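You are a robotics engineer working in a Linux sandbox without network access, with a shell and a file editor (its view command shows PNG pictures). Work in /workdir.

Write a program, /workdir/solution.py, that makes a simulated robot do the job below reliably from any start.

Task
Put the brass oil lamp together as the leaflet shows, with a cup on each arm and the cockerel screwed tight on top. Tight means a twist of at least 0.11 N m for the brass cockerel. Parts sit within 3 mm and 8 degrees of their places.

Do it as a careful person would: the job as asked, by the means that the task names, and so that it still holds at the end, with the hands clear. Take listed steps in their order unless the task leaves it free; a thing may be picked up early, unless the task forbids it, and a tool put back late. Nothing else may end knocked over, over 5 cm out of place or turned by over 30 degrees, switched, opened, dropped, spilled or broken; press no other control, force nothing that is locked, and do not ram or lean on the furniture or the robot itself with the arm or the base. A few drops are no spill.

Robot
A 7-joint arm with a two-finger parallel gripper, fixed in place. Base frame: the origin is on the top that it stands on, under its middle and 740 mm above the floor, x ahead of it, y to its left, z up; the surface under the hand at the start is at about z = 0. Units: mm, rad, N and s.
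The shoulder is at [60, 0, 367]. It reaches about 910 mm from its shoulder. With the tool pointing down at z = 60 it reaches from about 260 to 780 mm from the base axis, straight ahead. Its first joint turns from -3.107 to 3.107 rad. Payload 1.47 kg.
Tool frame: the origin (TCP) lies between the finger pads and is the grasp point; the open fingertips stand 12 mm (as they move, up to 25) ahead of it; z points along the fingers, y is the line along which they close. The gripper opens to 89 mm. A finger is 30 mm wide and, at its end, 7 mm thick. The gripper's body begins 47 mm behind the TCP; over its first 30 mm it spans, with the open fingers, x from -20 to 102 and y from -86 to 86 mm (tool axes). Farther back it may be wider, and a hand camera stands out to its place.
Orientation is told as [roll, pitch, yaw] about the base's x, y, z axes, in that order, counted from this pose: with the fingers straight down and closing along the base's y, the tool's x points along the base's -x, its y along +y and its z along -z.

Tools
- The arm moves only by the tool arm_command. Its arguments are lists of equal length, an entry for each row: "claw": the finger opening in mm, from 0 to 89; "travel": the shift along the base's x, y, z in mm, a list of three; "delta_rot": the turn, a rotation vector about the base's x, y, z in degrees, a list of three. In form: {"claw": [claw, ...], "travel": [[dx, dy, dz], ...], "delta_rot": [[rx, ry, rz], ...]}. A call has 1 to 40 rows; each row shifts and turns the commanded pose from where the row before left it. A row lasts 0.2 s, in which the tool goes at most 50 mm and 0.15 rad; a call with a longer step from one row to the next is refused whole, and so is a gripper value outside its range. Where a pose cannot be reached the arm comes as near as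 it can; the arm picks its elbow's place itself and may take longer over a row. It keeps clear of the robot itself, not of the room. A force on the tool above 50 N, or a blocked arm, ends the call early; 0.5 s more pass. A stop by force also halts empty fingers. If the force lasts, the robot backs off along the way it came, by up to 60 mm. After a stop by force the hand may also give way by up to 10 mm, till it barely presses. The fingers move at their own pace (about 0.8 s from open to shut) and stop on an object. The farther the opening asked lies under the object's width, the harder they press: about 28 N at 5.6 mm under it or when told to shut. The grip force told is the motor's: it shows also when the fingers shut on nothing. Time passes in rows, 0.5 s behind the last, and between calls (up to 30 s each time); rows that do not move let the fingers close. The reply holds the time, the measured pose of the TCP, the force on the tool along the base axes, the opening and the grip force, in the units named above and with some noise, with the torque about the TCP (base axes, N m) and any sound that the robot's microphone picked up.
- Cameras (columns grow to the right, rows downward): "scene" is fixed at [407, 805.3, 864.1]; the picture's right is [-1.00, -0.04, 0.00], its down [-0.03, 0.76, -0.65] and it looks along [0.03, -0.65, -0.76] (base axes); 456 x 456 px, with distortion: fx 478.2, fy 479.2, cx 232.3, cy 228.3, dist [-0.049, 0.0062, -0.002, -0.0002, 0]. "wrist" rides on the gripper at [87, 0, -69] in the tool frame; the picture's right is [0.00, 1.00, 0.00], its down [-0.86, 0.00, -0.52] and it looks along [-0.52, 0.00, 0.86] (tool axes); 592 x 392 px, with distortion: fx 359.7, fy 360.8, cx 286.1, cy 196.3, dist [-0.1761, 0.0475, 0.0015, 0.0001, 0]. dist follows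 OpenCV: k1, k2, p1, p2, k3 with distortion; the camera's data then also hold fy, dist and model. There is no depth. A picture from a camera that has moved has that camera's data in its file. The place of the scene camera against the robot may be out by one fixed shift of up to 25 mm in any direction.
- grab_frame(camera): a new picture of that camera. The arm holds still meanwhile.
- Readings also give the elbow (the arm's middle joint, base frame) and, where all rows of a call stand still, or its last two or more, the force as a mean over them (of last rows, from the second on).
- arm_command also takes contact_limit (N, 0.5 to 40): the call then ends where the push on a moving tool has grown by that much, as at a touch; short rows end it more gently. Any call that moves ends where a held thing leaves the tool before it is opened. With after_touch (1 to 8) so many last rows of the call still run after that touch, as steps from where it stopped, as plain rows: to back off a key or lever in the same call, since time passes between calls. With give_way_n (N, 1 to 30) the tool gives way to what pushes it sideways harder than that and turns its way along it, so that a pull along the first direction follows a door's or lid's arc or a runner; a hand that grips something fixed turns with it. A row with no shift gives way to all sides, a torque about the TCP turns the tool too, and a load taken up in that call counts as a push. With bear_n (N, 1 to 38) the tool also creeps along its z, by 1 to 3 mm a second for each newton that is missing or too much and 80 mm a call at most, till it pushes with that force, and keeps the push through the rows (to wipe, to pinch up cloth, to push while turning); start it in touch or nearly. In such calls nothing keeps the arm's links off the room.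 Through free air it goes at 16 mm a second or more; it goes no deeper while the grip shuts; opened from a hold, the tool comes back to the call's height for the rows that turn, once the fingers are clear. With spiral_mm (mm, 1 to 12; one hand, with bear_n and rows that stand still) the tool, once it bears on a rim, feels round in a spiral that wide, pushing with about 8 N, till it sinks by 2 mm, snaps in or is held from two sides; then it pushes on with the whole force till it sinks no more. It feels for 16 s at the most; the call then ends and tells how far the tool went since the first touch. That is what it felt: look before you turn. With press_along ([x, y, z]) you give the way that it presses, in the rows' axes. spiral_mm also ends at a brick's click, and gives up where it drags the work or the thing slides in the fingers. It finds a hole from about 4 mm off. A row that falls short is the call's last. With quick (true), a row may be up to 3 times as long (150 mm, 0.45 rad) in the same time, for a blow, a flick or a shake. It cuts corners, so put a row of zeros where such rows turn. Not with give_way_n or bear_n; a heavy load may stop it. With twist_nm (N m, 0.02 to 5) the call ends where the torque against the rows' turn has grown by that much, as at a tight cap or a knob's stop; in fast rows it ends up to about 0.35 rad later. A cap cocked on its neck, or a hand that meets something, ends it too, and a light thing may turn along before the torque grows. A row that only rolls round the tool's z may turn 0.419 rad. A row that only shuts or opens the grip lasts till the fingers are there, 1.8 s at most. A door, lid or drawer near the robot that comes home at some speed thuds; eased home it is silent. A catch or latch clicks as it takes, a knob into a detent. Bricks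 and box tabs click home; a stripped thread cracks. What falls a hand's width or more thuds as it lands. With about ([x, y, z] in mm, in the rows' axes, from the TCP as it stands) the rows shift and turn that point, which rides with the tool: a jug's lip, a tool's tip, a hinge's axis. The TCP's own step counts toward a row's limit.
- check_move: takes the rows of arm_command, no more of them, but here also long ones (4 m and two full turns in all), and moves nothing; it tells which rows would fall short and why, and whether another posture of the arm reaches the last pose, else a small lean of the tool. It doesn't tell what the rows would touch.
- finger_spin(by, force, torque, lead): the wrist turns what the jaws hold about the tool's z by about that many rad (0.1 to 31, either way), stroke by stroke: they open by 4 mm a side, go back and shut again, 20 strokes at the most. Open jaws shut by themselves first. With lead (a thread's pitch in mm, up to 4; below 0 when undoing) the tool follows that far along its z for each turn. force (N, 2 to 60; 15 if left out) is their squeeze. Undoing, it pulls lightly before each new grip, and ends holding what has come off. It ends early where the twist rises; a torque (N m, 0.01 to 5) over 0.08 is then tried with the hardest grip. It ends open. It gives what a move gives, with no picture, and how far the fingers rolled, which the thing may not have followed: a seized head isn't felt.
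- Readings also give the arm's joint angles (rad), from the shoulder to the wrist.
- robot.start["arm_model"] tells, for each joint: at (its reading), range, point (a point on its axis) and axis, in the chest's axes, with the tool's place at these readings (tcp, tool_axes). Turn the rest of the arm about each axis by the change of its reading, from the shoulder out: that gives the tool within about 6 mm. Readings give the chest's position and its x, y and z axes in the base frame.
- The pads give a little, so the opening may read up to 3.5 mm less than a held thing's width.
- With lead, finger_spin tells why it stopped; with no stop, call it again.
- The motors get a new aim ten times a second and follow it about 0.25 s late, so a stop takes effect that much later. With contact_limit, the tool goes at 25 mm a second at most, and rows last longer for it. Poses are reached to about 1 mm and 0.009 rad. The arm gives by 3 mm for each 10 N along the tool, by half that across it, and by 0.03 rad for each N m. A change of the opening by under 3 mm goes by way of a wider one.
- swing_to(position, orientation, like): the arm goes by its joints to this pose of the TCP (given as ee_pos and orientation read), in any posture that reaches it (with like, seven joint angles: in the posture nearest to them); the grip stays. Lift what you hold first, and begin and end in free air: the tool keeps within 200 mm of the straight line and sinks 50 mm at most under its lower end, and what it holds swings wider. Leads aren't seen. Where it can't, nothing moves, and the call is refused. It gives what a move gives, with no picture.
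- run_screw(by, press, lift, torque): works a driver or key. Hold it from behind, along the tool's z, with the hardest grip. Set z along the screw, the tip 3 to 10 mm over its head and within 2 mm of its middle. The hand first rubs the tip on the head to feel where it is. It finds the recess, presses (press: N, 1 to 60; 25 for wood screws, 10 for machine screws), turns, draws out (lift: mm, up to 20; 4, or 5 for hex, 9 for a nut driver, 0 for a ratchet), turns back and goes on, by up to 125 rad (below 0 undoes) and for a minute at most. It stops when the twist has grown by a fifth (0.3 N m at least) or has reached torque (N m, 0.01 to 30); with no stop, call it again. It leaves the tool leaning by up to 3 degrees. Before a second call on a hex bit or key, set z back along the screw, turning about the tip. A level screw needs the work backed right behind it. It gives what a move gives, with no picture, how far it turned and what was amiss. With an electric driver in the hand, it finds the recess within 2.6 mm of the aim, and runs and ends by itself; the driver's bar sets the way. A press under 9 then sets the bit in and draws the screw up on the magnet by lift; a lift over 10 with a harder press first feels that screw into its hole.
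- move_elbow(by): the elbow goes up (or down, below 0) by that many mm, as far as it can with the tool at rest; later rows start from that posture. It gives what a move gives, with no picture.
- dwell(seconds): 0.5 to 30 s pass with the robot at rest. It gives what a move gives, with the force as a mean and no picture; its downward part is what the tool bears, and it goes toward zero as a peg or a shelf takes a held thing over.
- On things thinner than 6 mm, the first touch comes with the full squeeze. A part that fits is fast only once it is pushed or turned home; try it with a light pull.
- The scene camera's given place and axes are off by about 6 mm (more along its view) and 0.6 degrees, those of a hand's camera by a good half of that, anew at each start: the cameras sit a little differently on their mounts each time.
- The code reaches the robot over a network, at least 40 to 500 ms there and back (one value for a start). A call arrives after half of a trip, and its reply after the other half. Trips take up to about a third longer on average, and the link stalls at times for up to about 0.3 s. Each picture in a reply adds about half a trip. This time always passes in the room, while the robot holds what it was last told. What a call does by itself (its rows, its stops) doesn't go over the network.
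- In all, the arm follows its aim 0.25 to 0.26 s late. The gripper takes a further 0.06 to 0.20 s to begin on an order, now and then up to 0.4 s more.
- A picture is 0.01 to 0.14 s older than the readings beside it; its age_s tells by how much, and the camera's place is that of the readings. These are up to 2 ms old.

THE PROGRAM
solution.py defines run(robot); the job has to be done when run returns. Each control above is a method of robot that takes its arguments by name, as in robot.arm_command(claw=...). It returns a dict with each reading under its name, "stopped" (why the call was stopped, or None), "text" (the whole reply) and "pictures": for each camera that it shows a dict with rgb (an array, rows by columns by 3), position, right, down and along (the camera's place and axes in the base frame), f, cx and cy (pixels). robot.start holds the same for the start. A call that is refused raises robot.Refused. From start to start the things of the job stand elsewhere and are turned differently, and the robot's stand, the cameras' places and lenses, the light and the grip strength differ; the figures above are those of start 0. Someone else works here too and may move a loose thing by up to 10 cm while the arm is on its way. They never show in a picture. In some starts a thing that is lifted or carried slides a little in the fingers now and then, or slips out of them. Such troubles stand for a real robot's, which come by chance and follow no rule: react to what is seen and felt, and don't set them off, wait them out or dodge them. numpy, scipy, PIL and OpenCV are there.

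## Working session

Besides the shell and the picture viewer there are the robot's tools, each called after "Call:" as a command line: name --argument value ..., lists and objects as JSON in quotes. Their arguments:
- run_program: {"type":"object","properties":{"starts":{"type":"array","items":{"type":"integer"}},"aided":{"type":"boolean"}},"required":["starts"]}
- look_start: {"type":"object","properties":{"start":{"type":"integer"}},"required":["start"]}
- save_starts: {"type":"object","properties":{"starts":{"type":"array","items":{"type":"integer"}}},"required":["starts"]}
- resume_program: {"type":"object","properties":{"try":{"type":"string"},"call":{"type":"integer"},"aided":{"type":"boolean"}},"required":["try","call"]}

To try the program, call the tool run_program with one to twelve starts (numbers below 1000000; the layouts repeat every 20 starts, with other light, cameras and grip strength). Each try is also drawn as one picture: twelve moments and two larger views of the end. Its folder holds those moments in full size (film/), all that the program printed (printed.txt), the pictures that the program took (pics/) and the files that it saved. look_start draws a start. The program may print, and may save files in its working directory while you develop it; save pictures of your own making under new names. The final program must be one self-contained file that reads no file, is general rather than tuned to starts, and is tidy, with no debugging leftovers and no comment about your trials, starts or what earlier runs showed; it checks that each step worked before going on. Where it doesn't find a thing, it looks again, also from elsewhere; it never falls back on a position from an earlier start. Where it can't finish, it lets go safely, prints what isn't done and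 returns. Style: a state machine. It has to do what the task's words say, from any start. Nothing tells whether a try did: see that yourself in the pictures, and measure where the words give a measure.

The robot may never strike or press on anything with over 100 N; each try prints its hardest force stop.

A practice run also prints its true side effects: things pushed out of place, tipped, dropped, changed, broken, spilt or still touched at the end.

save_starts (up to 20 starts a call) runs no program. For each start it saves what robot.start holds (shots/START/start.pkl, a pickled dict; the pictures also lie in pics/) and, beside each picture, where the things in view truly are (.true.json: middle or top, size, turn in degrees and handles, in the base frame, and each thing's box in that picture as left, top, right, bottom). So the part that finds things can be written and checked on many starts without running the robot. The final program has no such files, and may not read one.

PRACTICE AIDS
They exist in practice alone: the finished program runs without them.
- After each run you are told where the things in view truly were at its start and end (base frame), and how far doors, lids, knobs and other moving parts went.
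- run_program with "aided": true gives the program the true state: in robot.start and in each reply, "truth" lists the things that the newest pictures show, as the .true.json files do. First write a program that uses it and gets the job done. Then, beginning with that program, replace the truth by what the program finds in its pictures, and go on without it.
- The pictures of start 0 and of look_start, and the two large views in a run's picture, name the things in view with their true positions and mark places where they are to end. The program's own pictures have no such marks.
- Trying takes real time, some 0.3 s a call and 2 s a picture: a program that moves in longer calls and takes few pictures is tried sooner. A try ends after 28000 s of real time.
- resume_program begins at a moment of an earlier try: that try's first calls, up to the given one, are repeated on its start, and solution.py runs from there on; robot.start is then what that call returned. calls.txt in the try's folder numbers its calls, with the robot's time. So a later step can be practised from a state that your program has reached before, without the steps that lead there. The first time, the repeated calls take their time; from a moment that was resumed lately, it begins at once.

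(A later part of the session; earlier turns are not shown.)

```bash
cd /workdir && cat src/b_vision.py
```

```text
# ---------------------------------------------------------------- pictures

class View:
    """An undistorted picture with its camera's pose and maps of what looks like brass or paper."""

    def __init__(self, picture, tool=None, opening=0.0, offset=0.0):
        height, width = picture["rgb"].shape[:2]
        self.size = np.array([width * 1.2, height * 1.2]).astype(int)
        self.f, self.centre = picture["f"], self.size / 2
        lens = np.array([[self.f, 0, picture["cx"]], [0, picture.get("fy", self.f), picture["cy"]], [0, 0, 1]])
        ideal = np.array([[self.f, 0, self.centre[0]], [0, self.f, self.centre[1]], [0, 0, 1]])
        u, v = cv2.initUndistortRectifyMap(lens, np.array(picture.get("dist", np.zeros(5)), float), None, ideal,
                                           tuple(self.size.tolist()), cv2.CV_32FC1)
        rgb = cv2.remap(picture["rgb"].astype(np.float32), u, v, cv2.INTER_CUBIC,
                        borderMode=cv2.BORDER_REPLICATE).clip(0, 255)
        self.inside = (u > 1) & (v > 1) & (u < width - 2) & (v < height - 2)
        self.tone = np.sqrt(rgb)
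        logs = np.log(cv2.GaussianBlur(rgb, (0, 0), 0.7) + 6)
        self.red, self.yellow = logs[..., 0] - logs[..., 1], logs[..., 1] - logs[..., 2]
        around = cv2.medianBlur((self.yellow.clip(0, 0.38) * 600).astype(np.uint8), 61) / 600
        glint = ((rgb[..., 0] - 215) / 25).clip(0, 1) * ((rgb[..., 0] - rgb[..., 2]) / 40 + 0.4).clip(0, 1)
        self.brass = np.maximum(((self.yellow - 0.36 - 0.42 * around) / 0.16 + 0.5).clip(0, 1),
                                glint).astype(np.float32)
        axes = Rotation.from_matrix(np.c_[picture["right"], picture["down"], picture["along"]])
        self.stated = self.T = pose(np.array(picture["position"]) - offset, axes.as_rotvec())
        self.tool, self.opening = tool, opening

    def project(self, points):
        local = (points - self.T[:3, 3]) @ self.T[:3, :3]
        return local[..., :2] / np.maximum(local[..., 2:], 5.0) * self.f + self.centre

    def on_level(self, pixels, z):
        """Where the rays through these pixels meet the height z; far away if they do not."""
        pixels = np.reshape(pixels, (-1, 2))
        rays = np.c_[(pixels - self.centre) / self.f, np.ones(len(pixels))] @ self.T[:3, :3].T
        return self.T[:3, 3] + rays * ((z - self.T[2, 3]) / np.minimum(rays[:, 2:], -1e-3))

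    def scale(self, point):
        """Pixels to the mm at a point."""
        return self.f / max((point - self.T[:3, 3]) @ self.T[:3, 2], 5.0)

    def shows(self, point):
        return bool(sample(self.inside, self.project(point)[None])[0] > 0.5) and self.scale(point) < 8

    def mask(self, shapes, grow=0):
        """The pixels covered by (pieces, pose) pairs."""
        covered = np.zeros(self.size[::-1], np.uint8)
        for pieces, T in shapes:
            for piece in pieces:
                points = apply(T, piece)
                if ((points - self.T[:3, 3]) @ self.T[:3, 2]).min() > 10:
                    fill(covered, self.project(points))
        return cv2.dilate(covered, disc(grow)) > 0

    def fingers(self, grow):
        shapes = [] if self.tool is None else [(box_corners(finger_boxes(self.opening)), self.tool)]
        return self.mask(shapes, grow)


def disc(radius):
    return cv2.getStructuringElement(cv2.MORPH_ELLIPSE, (2 * int(radius) + 1,) * 2)


def fill(canvas, pixels):
    cv2.fillConvexPoly(canvas, cv2.convexHull(np.round(pixels * 16).astype(np.int32)), 1, shift=4)


def sample(image, pixels):
    pixels = np.asarray(pixels, np.float32)
    lines = pixels if pixels.ndim == 3 else pixels[None]
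    values = cv2.remap(image.astype(np.float32, copy=False), lines[..., 0], lines[..., 1], cv2.INTER_LINEAR)
    return values if pixels.ndim == 3 else values[0]


def outline(view, thing):
    """Points of a part, in its own frame, that lie on its outline, and the outline's normals there."""
    fine = 3
    hulls = []
    for piece in thing.pieces:
        pixels = view.project(apply(thing.T, piece))
        order = cv2.convexHull(pixels.astype(np.float32), returnPoints=False)[:, 0]
        hulls.append((piece[order], pixels[order]))
    every = np.vstack([pixels for _, pixels in hulls])
    low, high = np.maximum(every.min(0), 0) - 4, np.minimum(every.max(0), view.size) + 4
    if (high - low).min() < 9 or np.abs(every).max() > 5000:
        return np.zeros((0, 3)), np.zeros((0, 2))
    covered = np.zeros(((high - low) * fine).astype(int)[::-1], np.uint8)
    for _, pixels in hulls:
        fill(covered, (pixels - low) * fine)
    points, normals = [], []
    for corners, pixels in hulls:
        sides = np.roll(pixels, -1, 0) - pixels
        lengths = norm(sides) + 1e-9
        ends = np.r_[0, np.cumsum(lengths)]
        steps = np.arange(1.0, ends[-1], 2.0)
        side = np.searchsorted(ends, steps) - 1
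        share = ((steps - ends[side]) / lengths[side])[:, None]
        normal = sides[side, ::-1] * [1, -1] / lengths[side, None]
        at = pixels[side] + sides[side] * share
        free = ((at > 0) & (at < view.size)).all(1)
        for out in (0.7, 2.5):
            u, v = np.round((at + out * normal - low) * fine).astype(int).clip(0, np.array(covered.shape[::-1]) - 1).T
            free &= covered[v, u] == 0
        points.append((corners[side] * (1 - share) + np.roll(corners, -1, 0)[side] * share)[free])
        normals.append(normal[free])
    return np.vstack(points), np.vstack(normals)


def find_edges(view, pixels, normals, reach):
    """Along each normal: how far off the step from brass to background is, and whether there is one."""
    steps = np.arange(-reach - 4, reach + 4.01, 0.5)
    lines = pixels[:, None] + steps[None, :, None] * normals[:, None]
    tone = sample(view.tone, lines)
    kernel = np.r_[np.ones(7) / 7, 0, 0, -np.ones(6) / 6].astype(np.float32)
    drop = cv2.filter2D(sample(view.brass, lines), -1, kernel[None], borderType=cv2.BORDER_REPLICATE)
    slope = np.zeros_like(drop)
    slope[:, 1:-1] = norm(tone[:, 2:] - tone[:, :-2])
    peak = (slope >= np.roll(slope, 1, 1)) & (slope > np.roll(slope, -1, 1)) & (np.abs(steps) <= reach)
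    merit = peak * drop.clip(0) * slope / (slope + 0.7) * (1 - 0.3 * (steps / reach) ** 2)
    rows, best = np.arange(len(pixels)), merit.argmax(1).clip(1, len(steps) - 2)
    left, top, right = (slope[rows, best + k] for k in (-1, 0, 1))
    between = 0.25 * (left - right) / np.minimum(left - 2 * top + right, -1e-3)
    return steps[best] + between.clip(-0.5, 0.5), merit[rows, best] > 0.1


def nudged(T, change, pivot):
    """T shifted, and turned about a point."""
    return pose(pivot + change[:3], change[3:]) @ pose(-pivot) @ T


class Eye:
    """Measures parts in the hand camera's pictures, and that camera's error on its mount."""

    def __init__(self):
        self.error = np.zeros(6)
        self.calibrated = False

    def correct(self, view, error=None):
        error = self.error if error is None else error
        if view.tool is not None:
            view.T = view.stated @ pose(error[:3], error[3:])
        return view

    def blocked(self, view, others):
        """Pixels that tell nothing: outside the picture, or on other parts."""
        return (cv2.dilate((~view.inside).astype(np.uint8), disc(5)) > 0) | view.mask(
            [(t.pieces, t.T) for t in others], 3 if self.calibrated else 6)

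    def fit(self, things, views, spread, others=(), reach=6.0, calibrate=False):
        """Moves things onto their outlines in the views. spread is how far each may be off, as shifts and
        turns. Returns the share of each outline that met an edge, and its length."""
        count = len(things)
        sigma = np.r_[np.tile(spread, count), np.repeat((4.0, 0.006) if calibrate else (1e-6, 1e-9), 3)]
        starts, mount = [t.T.copy() for t in things], self.error.copy()
        pivots = [t.middle for t in things]
        x = np.zeros(len(sigma))
        pairs = []
        for view in views:
            self.correct(view)
            fingers = view.fingers(5 if self.calibrated else 14)
            for k, thing in enumerate(things):
                rest = [t for t in dict.fromkeys([*things, *others]) if t is not thing]
                pairs.append((k, view, self.blocked(view, rest) | fingers))

        def residuals(k, view, points, edges, normals, own, error):
            self.correct(view, mount + error)
            seen = view.project(apply(nudged(starts[k], own, pivots[k]), points))
            return ((seen - edges) * normals).sum(1)

        for wide in (1.0, 0.6, 0.3, 0.0, 0.0):
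            blocks, met, length = [], np.zeros(count), np.zeros(count)
            for k, view, blocked in pairs:
                self.correct(view)
                points, normals = outline(view, things[k])
                if len(points) < 8:
                    continue
                pixels = view.project(apply(things[k].T, points))
                usable = sample(blocked, pixels) == 0
                if usable.sum() < 8:
                    continue
                points, normals, pixels = points[usable], normals[usable], pixels[usable]
                scale = view.scale(things[k].middle)
                wavy = WAVY.get(things[k].kind, 0) * scale
                off, found = find_edges(view, pixels, normals, max(2.5, wide * reach * scale) + wavy)
                met[k] += (found & (np.abs(off) < 0.9 + 0.3 * scale + wavy)).sum()
                length[k] += len(off)
                if found.sum() < 6:
                    continue
                data = (k, view, points[found], (pixels + off[:, None] * normals)[found], normals[found])
                columns = np.r_[6 * k:6 * k + 6, len(x) - 6:len(x)]
                now = residuals(*data, *np.split(x[columns], 2))
                slopes = np.zeros((len(now), 12))
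                for j in range(12 if calibrate else 6):
                    slopes[:, j] = (residuals(*data, *np.split(x[columns] + 1e-4 * np.eye(12)[j], 2)) - now) / 1e-4
                blocks.append((columns, slopes * sigma[columns], now, max(0.7, wide * reach * scale / 2), 0.6 + wavy))
            step = np.zeros(len(x))
            for narrow in (1.0, 0.7, 0.5, 0.35):
                H, g = np.eye(len(x)), x / sigma
                for columns, J, now, soft, noise in blocks:
                    left = now + J @ step[columns]
                    weight = min(1.5, 75 / len(now)) / noise ** 2 / (1 + (left / max(noise, soft * narrow)) ** 2)
                    H[np.ix_(columns, columns)] += J.T @ (J * weight[:, None])
                    g[columns] += J.T @ (weight * now)
                step = -np.linalg.solve(H, g)
            x += step * sigma
            self.error = mount + x[-6:]
            for k, thing in enumerate(things):
                thing.T = nudged(starts[k], x[6 * k:6 * k + 6], pivots[k])
        for view in views:
            self.correct(view)
        return met / np.maximum(length, 1), length

    def misses(self, thing, view, others, within=10.0):
        """Whether a picture shows that a thing is not where it is thought to be."""
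        trial = thing.at(thing.T)
        share, length = self.fit([trial], [view], (3, 3, 1, 0.002, 0.002, 0.03), others, reach=3)
        sight = thing.middle - view.T[:3, 3]
        aside = norm(np.cross(trial.middle - thing.middle, sight / norm(sight)))
        dbg("  sees", thing.kind, share, length, trial.position - thing.position, round(aside, 1))  #dbg
        return length[0] > 40 and (share[0] < 0.35 or aside > within)


class Likeness:
    """The edges that a part shows when it is first gripped, by which a later slide in the fingers is measured."""

    def __init__(self, thing, view):
        slope = self.slopes(view)
        strength = norm(slope)
        rows, columns = np.nonzero(view.mask([(thing.pieces, thing.T)], 2) & view.inside & ~view.fingers(3)
                                   & (strength > 0.6))
        pixels, normals = np.c_[columns, rows], slope[rows, columns] / strength[rows, columns, None]
        crest = strength[rows, columns] >= np.maximum(*(sample(strength, pixels + s * normals) for s in (-1, 1)))
        chosen = np.random.default_rng(0).permutation(np.flatnonzero(crest))[:500]
        pixels, self.normals = pixels[chosen], normals[chosen]
        surface = apply(inverse(view.T) @ thing.T, skin(thing.pieces, 1.0))
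        nearest = cKDTree(surface[:, :2] / surface[:, 2:] * view.f + view.centre).query(pixels, 12)[1]
        rays = np.c_[(pixels - view.centre) / view.f, np.ones(len(pixels))]
        self.points = apply(inverse(view.tool) @ view.T, rays * surface[nearest, 2].min(1, keepdims=True))
        self.pivot = self.points.mean(0)
        self.grip, self.turns = inverse(view.tool) @ thing.T, thing.kind in SPINS
        sight = thing.middle - view.T[:3, 3]
        self.end_on = abs(sight @ thing.T[:3, 2]) > 0.92 * norm(sight)

    @staticmethod
    def slopes(view, blur=0.9):
        tone = cv2.GaussianBlur(view.tone, (0, 0), blur)
        both = np.stack([cv2.Sobel(tone, -1, *d, scale=1 / 8) for d in ((1, 0), (0, 1))], -1)
        return both[..., 0, :] + both[..., 1, :] + both[..., 2, :]

    def is_telling(self, grip):
        """Whether a grip that was measured can be trusted: a part seen end on does not show how it has slid."""
        return not self.end_on or norm((grip - self.grip)[:3, 3]) < 2 and norm(turn_between(grip, self.grip)) < deg(3)

    def slide(self, view):
        """The part's move in the tool frame since it was gripped.
        Between the pads it can shift across and along the line of sight, pitch, and turn on its own axis."""
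        eye = apply(inverse(view.tool), view.T[:3, 3]) * [1, 0, 1]
        along = (self.pivot * [1, 0, 1] - eye) / norm(self.pivot * [1, 0, 1] - eye)
        axes = np.array([np.cross((0, 1, 0), along), along])

        def moves(trials):
            pitch, own = np.tile(np.eye(4), (2, len(trials), 1, 1))
            pitch[:, :3, :3] = Rotation.from_rotvec(np.outer(trials[:, 2], (0, 1, 0))).as_matrix()
            pitch[:, :3, 3] = self.pivot + trials[:, :2] @ axes - pitch[:, :3, :3] @ self.pivot
            own[:, :3, :3] = Rotation.from_rotvec(np.outer(trials[:, 3], UP)).as_matrix()
            return pitch @ self.grip @ own @ inverse(self.grip)

        def match(trials, blur):
            """How well the edges agree after each move; small moves are the likelier."""
            slope = self.slopes(view, blur)
            slope /= norm(slope)[..., None] + 0.15
            scores, slides = [], moves(trials)
            for M in np.array_split(view.tool @ slides, len(trials) // 500 + 1):
                found = sample(slope, view.project(self.points @ M[:, :3, :3].transpose(0, 2, 1) + M[:, None, :3, 3]))
                scores.append(((found * self.normals).sum(-1) ** 4).mean(1))
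            return np.concatenate(scores) / (1 + (norm(slides[:, :3, 3]) / 45) ** 2 + (trials[:, 2] / 0.7) ** 2)

        turns = np.arange(-2, 3) if self.turns else np.zeros(1)
        trials = grid(np.arange(-20, 20.1, 0.8), np.arange(-21, 21.1, 3), deg(np.arange(-16, 16.1, 2)), [0])
        unmoved = grid([0], [0], [0], 0.08 * turns)
        seeds = np.vstack([unmoved, trials[np.argsort(-match(trials, 2.0))[:8]]])
        for step in ((0.4, 1.2, 0.014, 0.025), (0.15, 0.4, 0.005, 0.008)):
            trials = (seeds[:, None] + grid(*[range(-2, 3)] * 3, turns) * step).reshape(-1, 4)
            scores = match(trials, 0.9).reshape(len(seeds), -1)
            seeds = trials.reshape(len(seeds), -1, 4)[np.arange(len(seeds)), scores.argmax(1)]
        scores = scores.max(1)
        scores[:len(unmoved)] *= 1.1
        self.score = scores.max()  #dbg
        return moves(seeds)[scores.argmax()]


# ---------------------------------------------------------------- finding things

def brass_spots(view, ignore):
    """The middles of brass patches, as (place at half a cup's height, radius)."""
    brass = (view.brass > 0.5) & (view.red < 0.55) & (view.red > 0.0) & view.inside & ~ignore
    depth = cv2.distanceTransform(cv2.morphologyEx(brass.astype(np.uint8), cv2.MORPH_CLOSE, disc(2)), cv2.DIST_L2, 5)
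    depth = cv2.GaussianBlur(depth, (0, 0), 1.0)
    pixels = np.argwhere((depth > 1.8) & (depth >= cv2.dilate(depth, disc(6))))[:, ::-1]
    spots = [(p, depth[v, u] / view.scale(p)) for (u, v), p in zip(pixels, view.on_level(pixels, 17.0))]
    return [(p, r) for p, r in spots if 4 < r < 85 and norm(p[:2]) < 1050]


def work_centre(start):
    """The middle of the brass on the table, as the first pictures show it, at a handy distance from the robot."""
    places = []
    for picture in start["pictures"].values():
        view = View(picture)
        plain = (view.brass < 0.2).astype(np.float32)
        wood = cv2.blur(view.red * plain, (31, 31)) > 0.15 * cv2.blur(plain, (31, 31))
        places += [p for p, _ in brass_spots(view, ~wood)]
    centre = np.median(places, 0)[:2] if len(places) > 2 else np.array(start["ee_pos"][:2])
    return np.r_[centre * np.clip(norm(centre), 380, 520) / norm(centre), 0]


def overlap(view, maps, thing, slack):
    """How well a part's silhouette covers brass and is ringed by none, at its best shift within slack.
    Returns that match, the share of the silhouette in sight, and the shift on the table."""
    middle = thing.middle
    scale = view.scale(middle)
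    pieces = [view.project(apply(thing.T, p)) for p in thing.pieces]
    ring, slack = int(max(3, 6 * scale)), int(slack * scale) + 1
    every = np.vstack(pieces)
    low = np.floor(np.maximum(every.min(0), -30)).astype(int) - ring - 1
    size = np.ceil(np.minimum(every.max(0), view.size + 30)).astype(int) + ring + 2 - low
    body = np.zeros(size[::-1], np.uint8)
    for pixels in pieces:
        fill(body, pixels - low)
    halo = (cv2.dilate(body, disc(ring)) - body).astype(np.float32)
    body = body.astype(np.float32)
    shift = np.float32([[1, 0, slack - low[0]], [0, 1, slack - low[1]]])
    known, brass = (cv2.warpAffine(image, shift, tuple((size + 2 * slack).tolist())) for image in maps)
    seen, hit, spill = (cv2.matchTemplate(image, stencil, cv2.TM_CCORR)
                        for image, stencil in ((known, body), (brass, body), (brass, halo)))
    match = hit / (seen + 1.5 * spill + 0.05 * body.sum())
    v, u = np.unravel_index(match.argmax(), match.shape)
    moved = view.on_level(view.project(middle) + [u - slack, v - slack], middle[2])[0] - middle
    return match[v, u], seen[v, u] / body.sum(), moved


def best_pose(sights, trials, slack):
    """Of some trial poses of a part, the one that the views bear out best, shifted into place, and its match."""
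    best = (0.0, trials[0])
    for trial in trials:
        results = [(*overlap(view, maps, trial, slack), view.scale(trial.middle)) for view, maps in sights]
        results = [(match, moved, share ** 3 * scale ** 2) for match, share, moved, scale in results if share > 0.55]
        if results:
            match, moved, weight = (np.array(column) for column in zip(*results))
            score = match @ weight / weight.sum()
            if score > best[0]:
                best = (score, trial.at(pose(np.average(moved, 0, weight * (match + 1e-6) ** 2)) @ trial.T))
    return best


def guess_parts(views, unknowns, models):
    """Where parts may be that stand or lie like these models, as (match, part), best first."""
    spots = sorted((s for view, unknown in zip(views, unknowns) for s in brass_spots(view, unknown)),
                   key=lambda s: -s[1])
    seeds = []
    for place, radius in spots:
        if all(norm(place - other) > max(16, size) for other, size in seeds):
            seeds.append((place, radius))
    sights = [(view, ((~unknown).astype(np.float32), view.brass * ~unknown)) for view, unknown in zip(views, unknowns)]
    guesses = []
    for place, radius in seeds[:50]:
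        near = sorted((s for s in sights if s[0].shows(place) and sample(s[1][0], [s[0].project(place)])[0]),
                      key=lambda s: -s[0].scale(place))[:4]
        if not near or np.mean([sample(cv2.blur(brass, (9, 9)), [v.project(place)]) for v, (_, brass) in near]) < 0.3:
            continue
        for model in models:
            if (radius > 30) == (model.kind in ("foot", "pan")):
                there = model.at(pose((place - model.middle) * [1, 1, 0]) @ model.T)
                score, trial = best_pose(near[:2], [there.spun(a) for a in model.spins], 14 + radius / 4)
                if score > 0.35:
                    guesses.append(best_pose(near, [trial], 8))
    return sorted((g for g in guesses if g[0] > 0.45), key=lambda g: -g[0])


def find_clutter(views, unknowns, around):
    """Points over whatever lies on the table in a colour that is neither wood nor brass."""
    cells = grid(np.arange(-800, 801, 15), np.arange(-800, 801, 15), [20]) + around * [1, 1, 0]
    wood = np.median([view.red[~unknown][::20].mean() for view, unknown in zip(views, unknowns)])
    odd, seen = np.zeros(len(cells)), np.zeros(len(cells))
    for view, unknown in zip(views, unknowns):
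        pixels = view.project(cells)
        known = sample(~unknown, pixels)
        odd += known * ((sample(view.red, pixels) > wood + 0.3) | (sample(view.red, pixels) < -0.15))
        seen += known
    return cells[odd > 0.5 * seen + 0.2] + 30 * UP


def woodiness(view):
    """A hue that is higher for the table's wood than for paper, and the pixels where it can be read."""
    hue = cv2.GaussianBlur(view.red - 0.5 * view.yellow, (0, 0), 1.5)
    plain = view.inside & (view.brass < 0.3) & ~view.fingers(14)
    return hue, plain


def find_leaflet(views, around):
    """The pose of the leaflet's lower edge (x along it, y towards its back)."""
    cell, cells = 10.0, 171
    ticks = (np.arange(cells) - cells // 2) * cell
    floor = np.stack(np.meshgrid(ticks, ticks), -1) + around[:2]
    maps = [woodiness(view) for view in views]
    level = np.percentile(np.concatenate([hue[plain][::7] for hue, plain in maps]), 85) - 0.07

    def paper_at(z):
        total, count = np.zeros((cells, cells)), np.full((cells, cells), 0.3)
        for view, (hue, plain) in zip(views, maps):
            pixels = view.project(np.dstack([floor, np.full((cells, cells), z)]))
            seen = sample(plain, pixels)
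            total += seen * ((level - sample(hue, pixels)) / 0.03).clip(-1, 1)
            count += seen
        return (total / count).astype(np.float32)

    half, slope = LEAFLET_WIDTH / 2, LEAFLET_DEPTH / LEAFLET_HEIGHT
    across = np.linspace(-half + 12, half - 12, 9)
    groups = [(1.0, [(x, z * slope + 10, z) for x in across for z in (0, 50, 130)]),
              (-0.6, [(x, y, 0) for x in across for y in (-10, -40)]),
              (-0.5, [(s * (half + x), y, 0) for s in (-1, 1) for x in (12, 35) for y in (5, 25)])]
    layers = {z: paper_at(z) for z in (0, 50, 130)}
    best = (-np.inf, None)
    for angle in deg(np.arange(0, 360, 2)):
        score = np.zeros((cells, cells), np.float32)
        for weight, points in groups:
            for x, y, z in apply(spin(angle), points):
                shift = np.float32([[1, 0, -x / cell], [0, 1, -y / cell]])
                score += weight / len(points) * cv2.warpAffine(layers[round(z)], shift, (cells, cells))
        score[(floor - around[:2]) @ spin(angle)[:2, 1] < 0] = -np.inf
        v, u = np.unravel_index(score.argmax(), score.shape)
        if score[v, u] > best[0]:
            best = (score[v, u], pose((*floor[v, u], 0)) @ spin(angle))
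    return best[1]


def leaflet_sheet(leaflet, margin):
    x = LEAFLET_WIDTH / 2 + margin
    return [np.array([(s * x, y, z) for s in (-1, 1)
                      for y, z in ((0, 0), (LEAFLET_DEPTH, LEAFLET_HEIGHT), (LEAFLET_DEPTH, 0))])], leaflet
```

```bash
cd /workdir && cat src/c_arm.py
```

```text
# ---------------------------------------------------------------- kinematics and room

class Chain:
    """The arm's kinematics, for many postures at once."""

    def __init__(self, start):
        model, chest = start["arm_model"], np.array(start["chest position"])
        self.zero, self.limits = np.array(model["at"]), np.array(model["range"])
        self.pivots, self.axes = np.array(model["point"]) + chest, np.array(model["axis"])
        self.axes /= norm(self.axes)[:, None]
        self.cross = np.array([np.cross(np.eye(3), axis) for axis in self.axes])
        self.tool = pose(model["tcp"] + chest, Rotation.from_matrix(np.transpose(model["tool_axes"])).as_rotvec())
        self.shoulder = self.pivots[1]

    def forward(self, Q):
        """Tool poses, and a point and an axis of each joint."""
        turns = np.atleast_2d(Q) - self.zero
        R, t = np.tile(np.eye(3), (len(turns), 1, 1)), np.zeros((len(turns), 3))
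        pivots, axes = [], []
        for angle, pivot, axis, K in zip(turns.T[:, :, None, None], self.pivots, self.axes, self.cross):
            pivots.append(R @ pivot + t)
            axes.append(R @ axis)
            R = R @ (np.eye(3) + np.sin(angle) * K + (1 - np.cos(angle)) * K @ K)
            t = pivots[-1] - R @ pivot
        T = np.tile(np.eye(4), (len(turns), 1, 1))
        T[:, :3, :3], T[:, :3, 3] = R, t
        return T @ self.tool, np.stack(pivots, 1), np.stack(axes, 1)

    @staticmethod
    def jacobian(T, pivots, axes):
        return np.concatenate([np.cross(axes, T[:, None, :3, 3] - pivots) / 300, axes], 2).transpose(0, 2, 1)

    def solve(self, goals, Q, ease=0):
        """Postures near Q for the tool poses, and which of them are good: on target and not contorted.
        For ease steps they also drift away from joint limits and towards a raised elbow."""
        Q = np.array(Q, float)
        low, high = self.limits.T
        for step in range(ease + 10):
            T, pivots, axes = self.forward(Q)
            miss = np.c_[(goals[:, :3, 3] - T[:, :3, 3]) / 300, turn_between(T, goals)]
            J = self.jacobian(T, pivots, axes)
            solver = J.transpose(0, 2, 1) @ np.linalg.inv(J @ J.transpose(0, 2, 1) + 3e-4 * np.eye(6))
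            wish = np.zeros_like(Q)
            if step < ease:
                wish += 1.5 * ((low + 0.55 - Q).clip(0) - (Q - high + 0.55).clip(0))
                wish[:, 2] -= 0.12 * Q[:, 2]
            change = wish + (solver @ (miss[..., None] - J @ wish[..., None]))[..., 0]
            Q = (Q + change / np.maximum(1, np.abs(change).max(1, keepdims=True) / 0.4)).clip(low + 0.06, high - 0.06)
        return Q, (norm(miss) < 0.003) & (Q[:, 1] > -1.05) & (np.abs(Q[:, 4]) < 2.1) & (Q[:, 5] > 0.05)

    def strain(self, Q):
        """How awkward postures are: near joint limits or a singularity, folded, or with the elbow aside."""
        T, pivots, axes = self.forward(Q)
        slack = np.minimum(Q - self.limits[:, 0], self.limits[:, 1] - Q)
        agility = np.linalg.svd(self.jacobian(T, pivots, axes), compute_uv=False)[:, -1]
        reach, elbow = (pivots[:, k, :2] - self.shoulder[:2] for k in (4, 3))
        aside = np.abs(reach[:, 0] * elbow[:, 1] - reach[:, 1] * elbow[:, 0]) / np.maximum(norm(reach), 1)
        return (3 * ((1 - slack / 0.4).clip(0) ** 2).sum(1) + 5 * (1 - agility / 0.2).clip(0) ** 2
                + 4 * (Q[:, 5] - 2.0).clip(0) + aside / 300)


# Balls that cover the forearm: how far back from the wrist, how far aside along the sixth joint's axis, radius.
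FOREARM = np.array([(300, 0, 62), (250, 0, 58), (200, 0, 54), (150, 0, 52), (110, 30, 50), (60, 65, 48), (0, 70, 50),
                    (0, 0, 54)], float)


def robot_stand():
    """Points on the robot's own plate, which overhangs the table, and on its base column and pole."""
    x, y = np.linspace(-130, 135, 40), np.linspace(-130, 205, 49)
    points = [grid(x[::3], y[::3], (70, 100)), grid(x, y[[0, -1]], (70, 85, 100)), grid(x[[0, -1]], y, (70, 85, 100))]
    for x, y, radius, top in ((60, 0, 72, 440), (-105, 175, 35, 900)):
        a, z = grid(np.arange(0, 6.2, 0.5), np.arange(100, top, 25)).T
        points.append(np.c_[x + radius * np.cos(a), y + radius * np.sin(a), z])
    return np.vstack(points)


class Room:
    """What the arm must keep clear of."""

    def __init__(self, chain):
        self.chain = chain
        self.things = []
        self.leaflet = None
        self.clutter = np.zeros((0, 3))
        self.fixed = robot_stand()
        self.fence = None
        self.floor = 0.0

    def furnish(self, clutter):
        """Adds the leaflet and clutter, and fences off the wall behind the leaflet and both ends of the work."""
        leaflet = self.leaflet
        self.clutter = np.unique(np.vstack([self.clutter, clutter]).round(), axis=0)
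        x, up = grid(np.linspace(-1, 1, 22) * (LEAFLET_WIDTH / 2 + 8), np.linspace(0, 1, 15)).T
        sheet = np.c_[x, up * LEAFLET_DEPTH - 6, up * LEAFLET_HEIGHT + 4]
        self.fixed = np.vstack([robot_stand(), apply(leaflet, sheet), self.clutter])
        along = [apply(inverse(leaflet), t.position)[0] + side for t in self.things for side in (-140, 140)]
        along += [apply(inverse(leaflet), (0, 0, 0))[0] + side for side in (-200, 200)]
        along += [-LEAFLET_WIDTH / 2, LEAFLET_WIDTH / 2]
        self.fence = (min(along), max(along), LEAFLET_DEPTH + 45)

    def avoid(self, place, radius, top):
        """Keeps the arm out of an upright cylinder until the room is next furnished."""
        self.fixed = np.vstack([self.fixed, place + skin(turned([(radius, 0), (radius, top), (0, top)]), 12.0)])

    def obstacles(self, skip=()):
        return cKDTree(np.vstack([self.fixed] + [apply(t.T, SKINS[t.kind]) for t in self.things
                                                 if t.where != "hand" and t not in skip]), balanced_tree=False)

    def gaps(self, Q, opening, obstacles, load=None):
        """For each posture, the room to spare round the fingers, the hand, the arm and a load (thing, grip)."""
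        fingers, body = finger_boxes(opening), body_boxes(opening)
        boxes = np.vstack([fingers, body])
        margins = np.r_[np.full(len(fingers), 2.0), np.full(len(body), 7.0)]
        centres, halves, corners = boxes.mean(1), np.ptp(boxes, axis=1) / 2, box_corners(boxes)
        radii = np.r_[95, 55, FOREARM[:, 2]]
        for T, pivots, axes in zip(*self.chain.forward(Q)):
            hand = apply(T, corners)
            balls = np.vstack([pivots[3], pivots[5:].mean(0), pivots[4] - FOREARM[:, :2] @ axes[4:6]])
            gap = [25.0, (hand[..., 2].min(1) - margins).min() - self.floor, (balls[:, 2] - radii).min(),
                   (obstacles.query(balls, distance_upper_bound=120)[0] - radii).min()]
            if self.fence:
                x, y, _ = apply(inverse(self.leaflet), np.vstack([hand.reshape(-1, 3), balls])).T
                size = np.r_[np.zeros(len(x) - len(radii)), radii - 15]
                gap.append(np.min([x - self.fence[0], self.fence[1] - x, self.fence[2] - y] - size) + 10)
            local = (obstacles.data[obstacles.data[:, 2] > hand[..., 2].min() - 32] - T[:3, 3]) @ T[:3, :3]
            near = local[(np.abs(local - (28, 0, -135)) < (115, 120, 190)).all(1)]
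            if len(near):
                gap.append((norm((np.abs(near[:, None] - centres) - halves).clip(0)) - margins).min())
            if load:
                body = apply(T @ load[1], SKINS[load[0].kind][::3])
                gap += [obstacles.query(body, distance_upper_bound=30)[0].min() - 4, body[:, 2].min()]
            yield min(gap)

    def is_clear(self, Q, opening, obstacles, spare, load=None):
        Q = np.atleast_2d(Q)
        coarse_first = np.argsort(np.arange(len(Q)) % 4, kind="stable")
        return all(gap >= spare for gap in self.gaps(Q[coarse_first], opening, obstacles, load))

    def can_lift(self, thing, shift):
        """Whether a thing comes away along a straight line without nearing anything."""
        obstacles, body = self.obstacles([thing]), apply(thing.T, SKINS[thing.kind])
        gaps = [obstacles.query(body + step, distance_upper_bound=20)[0].min()
                for step in np.linspace(0 * shift, shift, 12)]
        return min(gaps) > min(gaps[0] - 1, 10)


# ---------------------------------------------------------------- moving

class Arm:
    """Plans and makes moves, and keeps the newest readings."""

    CAMERA = np.array([86.7, 0.0, -69.3])
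    SPARE = 14.0

    def __init__(self, robot):
        self.robot, self.reading = robot, robot.start
        self.chain = Chain(robot.start)
        self.room = Room(self.chain)
        self.claw = 89.0
        self.load = self.haven = None
        self.trail, self.refused = [], []
        picture = robot.start["pictures"]["wrist"]
        self.offset = picture["position"] - apply(self.T, self.CAMERA)
        self.mount = inverse(self.T) @ View(picture, offset=self.offset).stated

    @property
    def T(self):
        T = pose(self.reading["ee_pos"], Rotation.from_euler("xyz", self.reading["orientation"]).as_rotvec())
        T[:3, :3] = T[:3, :3] @ FINGERS_DOWN
        return T

    @property
    def q(self):
        return np.array(self.reading["joint angles"])

    @property
    def opening(self):
        return self.reading["width"]

    def call(self, name, **arguments):
        """Runs a control of the robot and returns why it stopped early, if it did."""
        try:
            self.reading = getattr(self.robot, name)(**arguments)
        except self.robot.Refused as refusal:
            raise NoWay(f"{name} was refused: {refusal}") from None
        if self.load and self.claw == 0 and self.opening < 4:
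            raise Slipped()
        return self.reading["stopped"]

    def rows(self, shift=(0, 0, 0), turn=(0, 0, 0), count=1, rest=0):
        """The rows of an even move, followed by some that stand still."""
        still = [[0.0, 0.0, 0.0]] * rest
        return dict(claw=[float(self.claw)] * (count + rest),
                    travel=[(np.array(shift) / count).tolist()] * count + still,
                    delta_rot=[(np.degrees(turn) / count).tolist()] * count + still)

    def line(self, T, pace=25.0, rest=0, **options):
        """Moves straight to a pose, at pace mm a row."""
        shift, turn = T[:3, 3] - self.T[:3, 3], turn_between(self.T, T)
        count = int(max(min(norm(shift) / pace, 38), norm(turn) / 0.1)) + 1
        return self.call("arm_command", **self.rows(shift, turn, count, rest), **options)

    def back_off(self):
        """Goes straight back to the place in free air where the last travel ended."""
        if self.haven is not None:
            self.line(pose(self.haven - self.T[:3, 3]) @ self.T, pace=12)

    def grip(self, claw):
        self.claw = float(np.clip(claw, 0, 89))
        self.call("arm_command", **self.rows())

    def swing(self, T, like):
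        angles = Rotation.from_matrix(T[:3, :3] @ FINGERS_DOWN).as_euler("xyz")
        stopped = self.call("swing_to", position=T[:3, 3].tolist(), orientation=angles.tolist(), like=like.tolist())
        if stopped:
            raise Trouble(f"a swing was stopped: {stopped}")

    def settle(self, T, within):
        """Brings the tool exactly to a pose close by."""
        aim = T.copy()
        for attempt in range(3):
            miss = T[:3, 3] - self.T[:3, 3]
            if norm(miss[:2]) < within and abs(miss[2]) < 1.5 and norm(turn_between(self.T, T)) < 0.008:
                return
            if attempt:
                aim[:3, 3] += 0.5 * miss
            self.swing(aim, self.q)

    def picture(self):
        view = View(self.robot.grab_frame(camera="wrist")["pictures"]["wrist"], self.T, self.opening, self.offset)
        view.tool = view.stated @ inverse(self.mount)
        return view

    def postures(self, paths, costs, opening, skip=(), load=None):
        """Yields (cost, number of the path, posture at its start), best first, for paths that can be followed.
        A path is a pose in free air and the pose that is reached from it along a straight line."""
        if not paths:
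            return
        starts, ends = (np.array(poses) for poses in zip(*paths))
        seeds = np.array([[-a, -0.1, a, 2.1, 0, 1.0, roll] for a in (0, 0.9, -0.9) for roll in (-2, 0, 2)])
        which = np.repeat(np.arange(len(paths)), len(seeds))
        Q = np.tile(seeds, (len(paths), 1))
        Q[:, 0] += bearing((ends[which, :3, 3] - 200 * ends[which, :3, 2] - self.chain.shoulder).T)
        Q, good = self.chain.solve(ends[which], Q, ease=30)
        good[np.setdiff1d(np.arange(len(Q)), np.unique(np.c_[which, np.round(Q / 0.3)], axis=0,
                                                       return_index=True)[1])] = False
        which, track = which[good], [Q[good]]
        if not len(which):
            return
        good = np.ones(len(which), bool)
        steps = int(norm(ends[:, :3, 3] - starts[:, :3, 3]).max() / 20) + 1
        for share in np.linspace(0, 1, steps + 1)[1:]:
            Q, reached = self.chain.solve(ends[which] + share * (starts[which] - ends[which]), track[-1])
            good &= reached & (np.abs(Q - track[-1]).max(1) < 0.3)
            track.append(Q)
        total = (np.array(costs)[which] + np.max([self.chain.strain(Q) for Q in track], 0)
                 + 0.12 * norm((track[-1] - self.q) * [1, 1, 1, 1, 1, 1, 0.5]))
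        track = np.stack(track, 1)
        near, everything = self.room.obstacles(skip), self.room.obstacles()
        arriving = opening if load else self.opening
        for k in np.argsort(total):
            if (good[k] and total[k] < 9 and self.room.is_clear(track[k], opening, near, 0)
                    and self.room.is_clear(track[k, -1], arriving, everything, self.SPARE + 2, load)):
                yield total[k], which[k], track[k, -1]

    def stations(self, goal):
        """Postures to pass through on the way to a goal: round both ends, on arcs at several heights,
        and back along the way that the arm came."""
        ends = self.chain.forward([self.q, goal])[0]
        poses, seeds = [], []
        for T, q in zip(ends, (self.q, goal)):
            for shift in (-80 * T[:3, 2], -160 * T[:3, 2], (80, 0, 50), (-80, 0, 50), (0, 80, 50), (0, -80, 50)):
                poses.append(pose(shift) @ T)
                seeds.append(q)
        between = np.linspace(self.q, goal, int(np.abs(goal - self.q).max() / 0.5) + 3)
        headings = [heading_of(T) for T in self.chain.forward(between)[0]]
        polar = np.linspace(*[(norm(d[:2]), bearing(d), T[2, 3], tilt_of(T))
                              for T in ends for d in [T[:3, 3] - self.chain.shoulder]], len(between))
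        for height, out in itertools.product((170, 250, 330, 410), (0, 90, -110)):
            for (r, a, z, tilt), heading, q in zip(polar, headings, between):
                place = self.chain.shoulder[:2] + (r + out) * np.array([np.cos(a), np.sin(a)])
                poses.append(tool_pose((*place, max(z, height)), heading, tilt))
                seeds.append(q)
        Q, good = self.chain.solve(np.array(poses), seeds)
        Q = np.unique(np.vstack([between[1:-1], Q[good], *self.trail]), axis=0)
        return Q[[not self.was_refused(q) for q in Q]]

    def was_refused(self, q):
        return any(norm((q - other)[:6]) < 0.25 for other in self.refused)

    def route(self, goal):
        """Postures that lead clear of everything to a goal, with a load kept about level."""
        obstacles = self.room.obstacles()
        spare = min(self.SPARE, *(g - 1 for g in self.room.gaps([self.q], self.opening, obstacles, self.load)))

        def direct(a, b):
            Q = np.linspace(a, b, int(np.abs(b - a).max() / 0.04) + 3)
            T = self.chain.forward(Q)[0]
            places, tips = T[:, :3, 3], T[:, 2, :3]
            return (norm(places - np.linspace(places[0], places[-1], len(Q))).max() < 110
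                    and places[:, 2].min() > min(places[[0, -1], 2]) - 25
                    and (not self.load or norm(tips - np.linspace(tips[0], tips[-1], len(Q))).max() < 0.4)
                    and self.room.is_clear(Q, self.opening, obstacles, spare if a is here else self.SPARE, self.load))

        here = self.q
        if direct(here, goal):
            return [goal]
        nodes = self.stations(goal)
        free = np.array(list(self.room.gaps(nodes, self.opening, obstacles, self.load))) > self.SPARE + 2
        nodes = [here, goal, *nodes[free]]
        apart = norm(np.array(nodes)[:, None] - np.array(nodes))
        lengths, passed = 0.5 + apart + 0.2 * apart ** 2, set()
        for _ in range(150):
            way = [1]
            before = dijkstra(lengths, indices=0, return_predecessors=True)[1]
            while way[0] > 0:
                way.insert(0, before[way[0]])
            if way[0] < 0:
                break
            legs = list(zip(way, way[1:]))
            for a, b in [legs[-1]] + legs[:-1]:
                if (a, b) not in passed and not direct(nodes[a], nodes[b]):
                    lengths[a, b] = 0
                    break
                passed.add((a, b))
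            else:
                return [nodes[k] for k in way[1:]]
        return None

    def travel(self, options):
        """Goes to the first of some (tag, pose, posture) that there is a way to, and returns its tag."""
        self.haven, self.refused = None, []
        for tag, T, goal in itertools.islice(options, 10):
            while not self.was_refused(goal) and len(self.refused) < 8 and (way := self.route(goal)):
                self.trail = self.trail[-4:] + [self.q] + way[:-1]
                for q in way:
                    try:
                        self.swing(T if q is goal else self.chain.forward(q)[0][0], q)
                    except NoWay:
                        self.refused.append(q)
                        break
                else:
                    if norm(self.T[:3, 3] - T[:3, 3]) < 6:
                        self.haven = T[:3, 3]
                        return tag
                    self.refused.append(goal)
        raise NoWay("no clear way")

    def aim_at(self, target, distance, headings, tilts, cost):
        """Takes the camera to look at a point, from the handiest of the given sides."""
        poses, costs = [], []
        for (rank, tilt), heading in itertools.product(enumerate(tilts), headings):
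            T = tool_pose((0, 0, 0), heading, tilt)
            poses.append(pose(target - apply(T @ self.mount, (0, -0.1 * distance, distance))) @ T)
            costs.append(0.5 * rank + cost(heading))
        found = self.postures([(T, T) for T in poses], costs, self.opening, load=self.load)
        self.travel((None, poses[k], q) for _, k, q in found)
```

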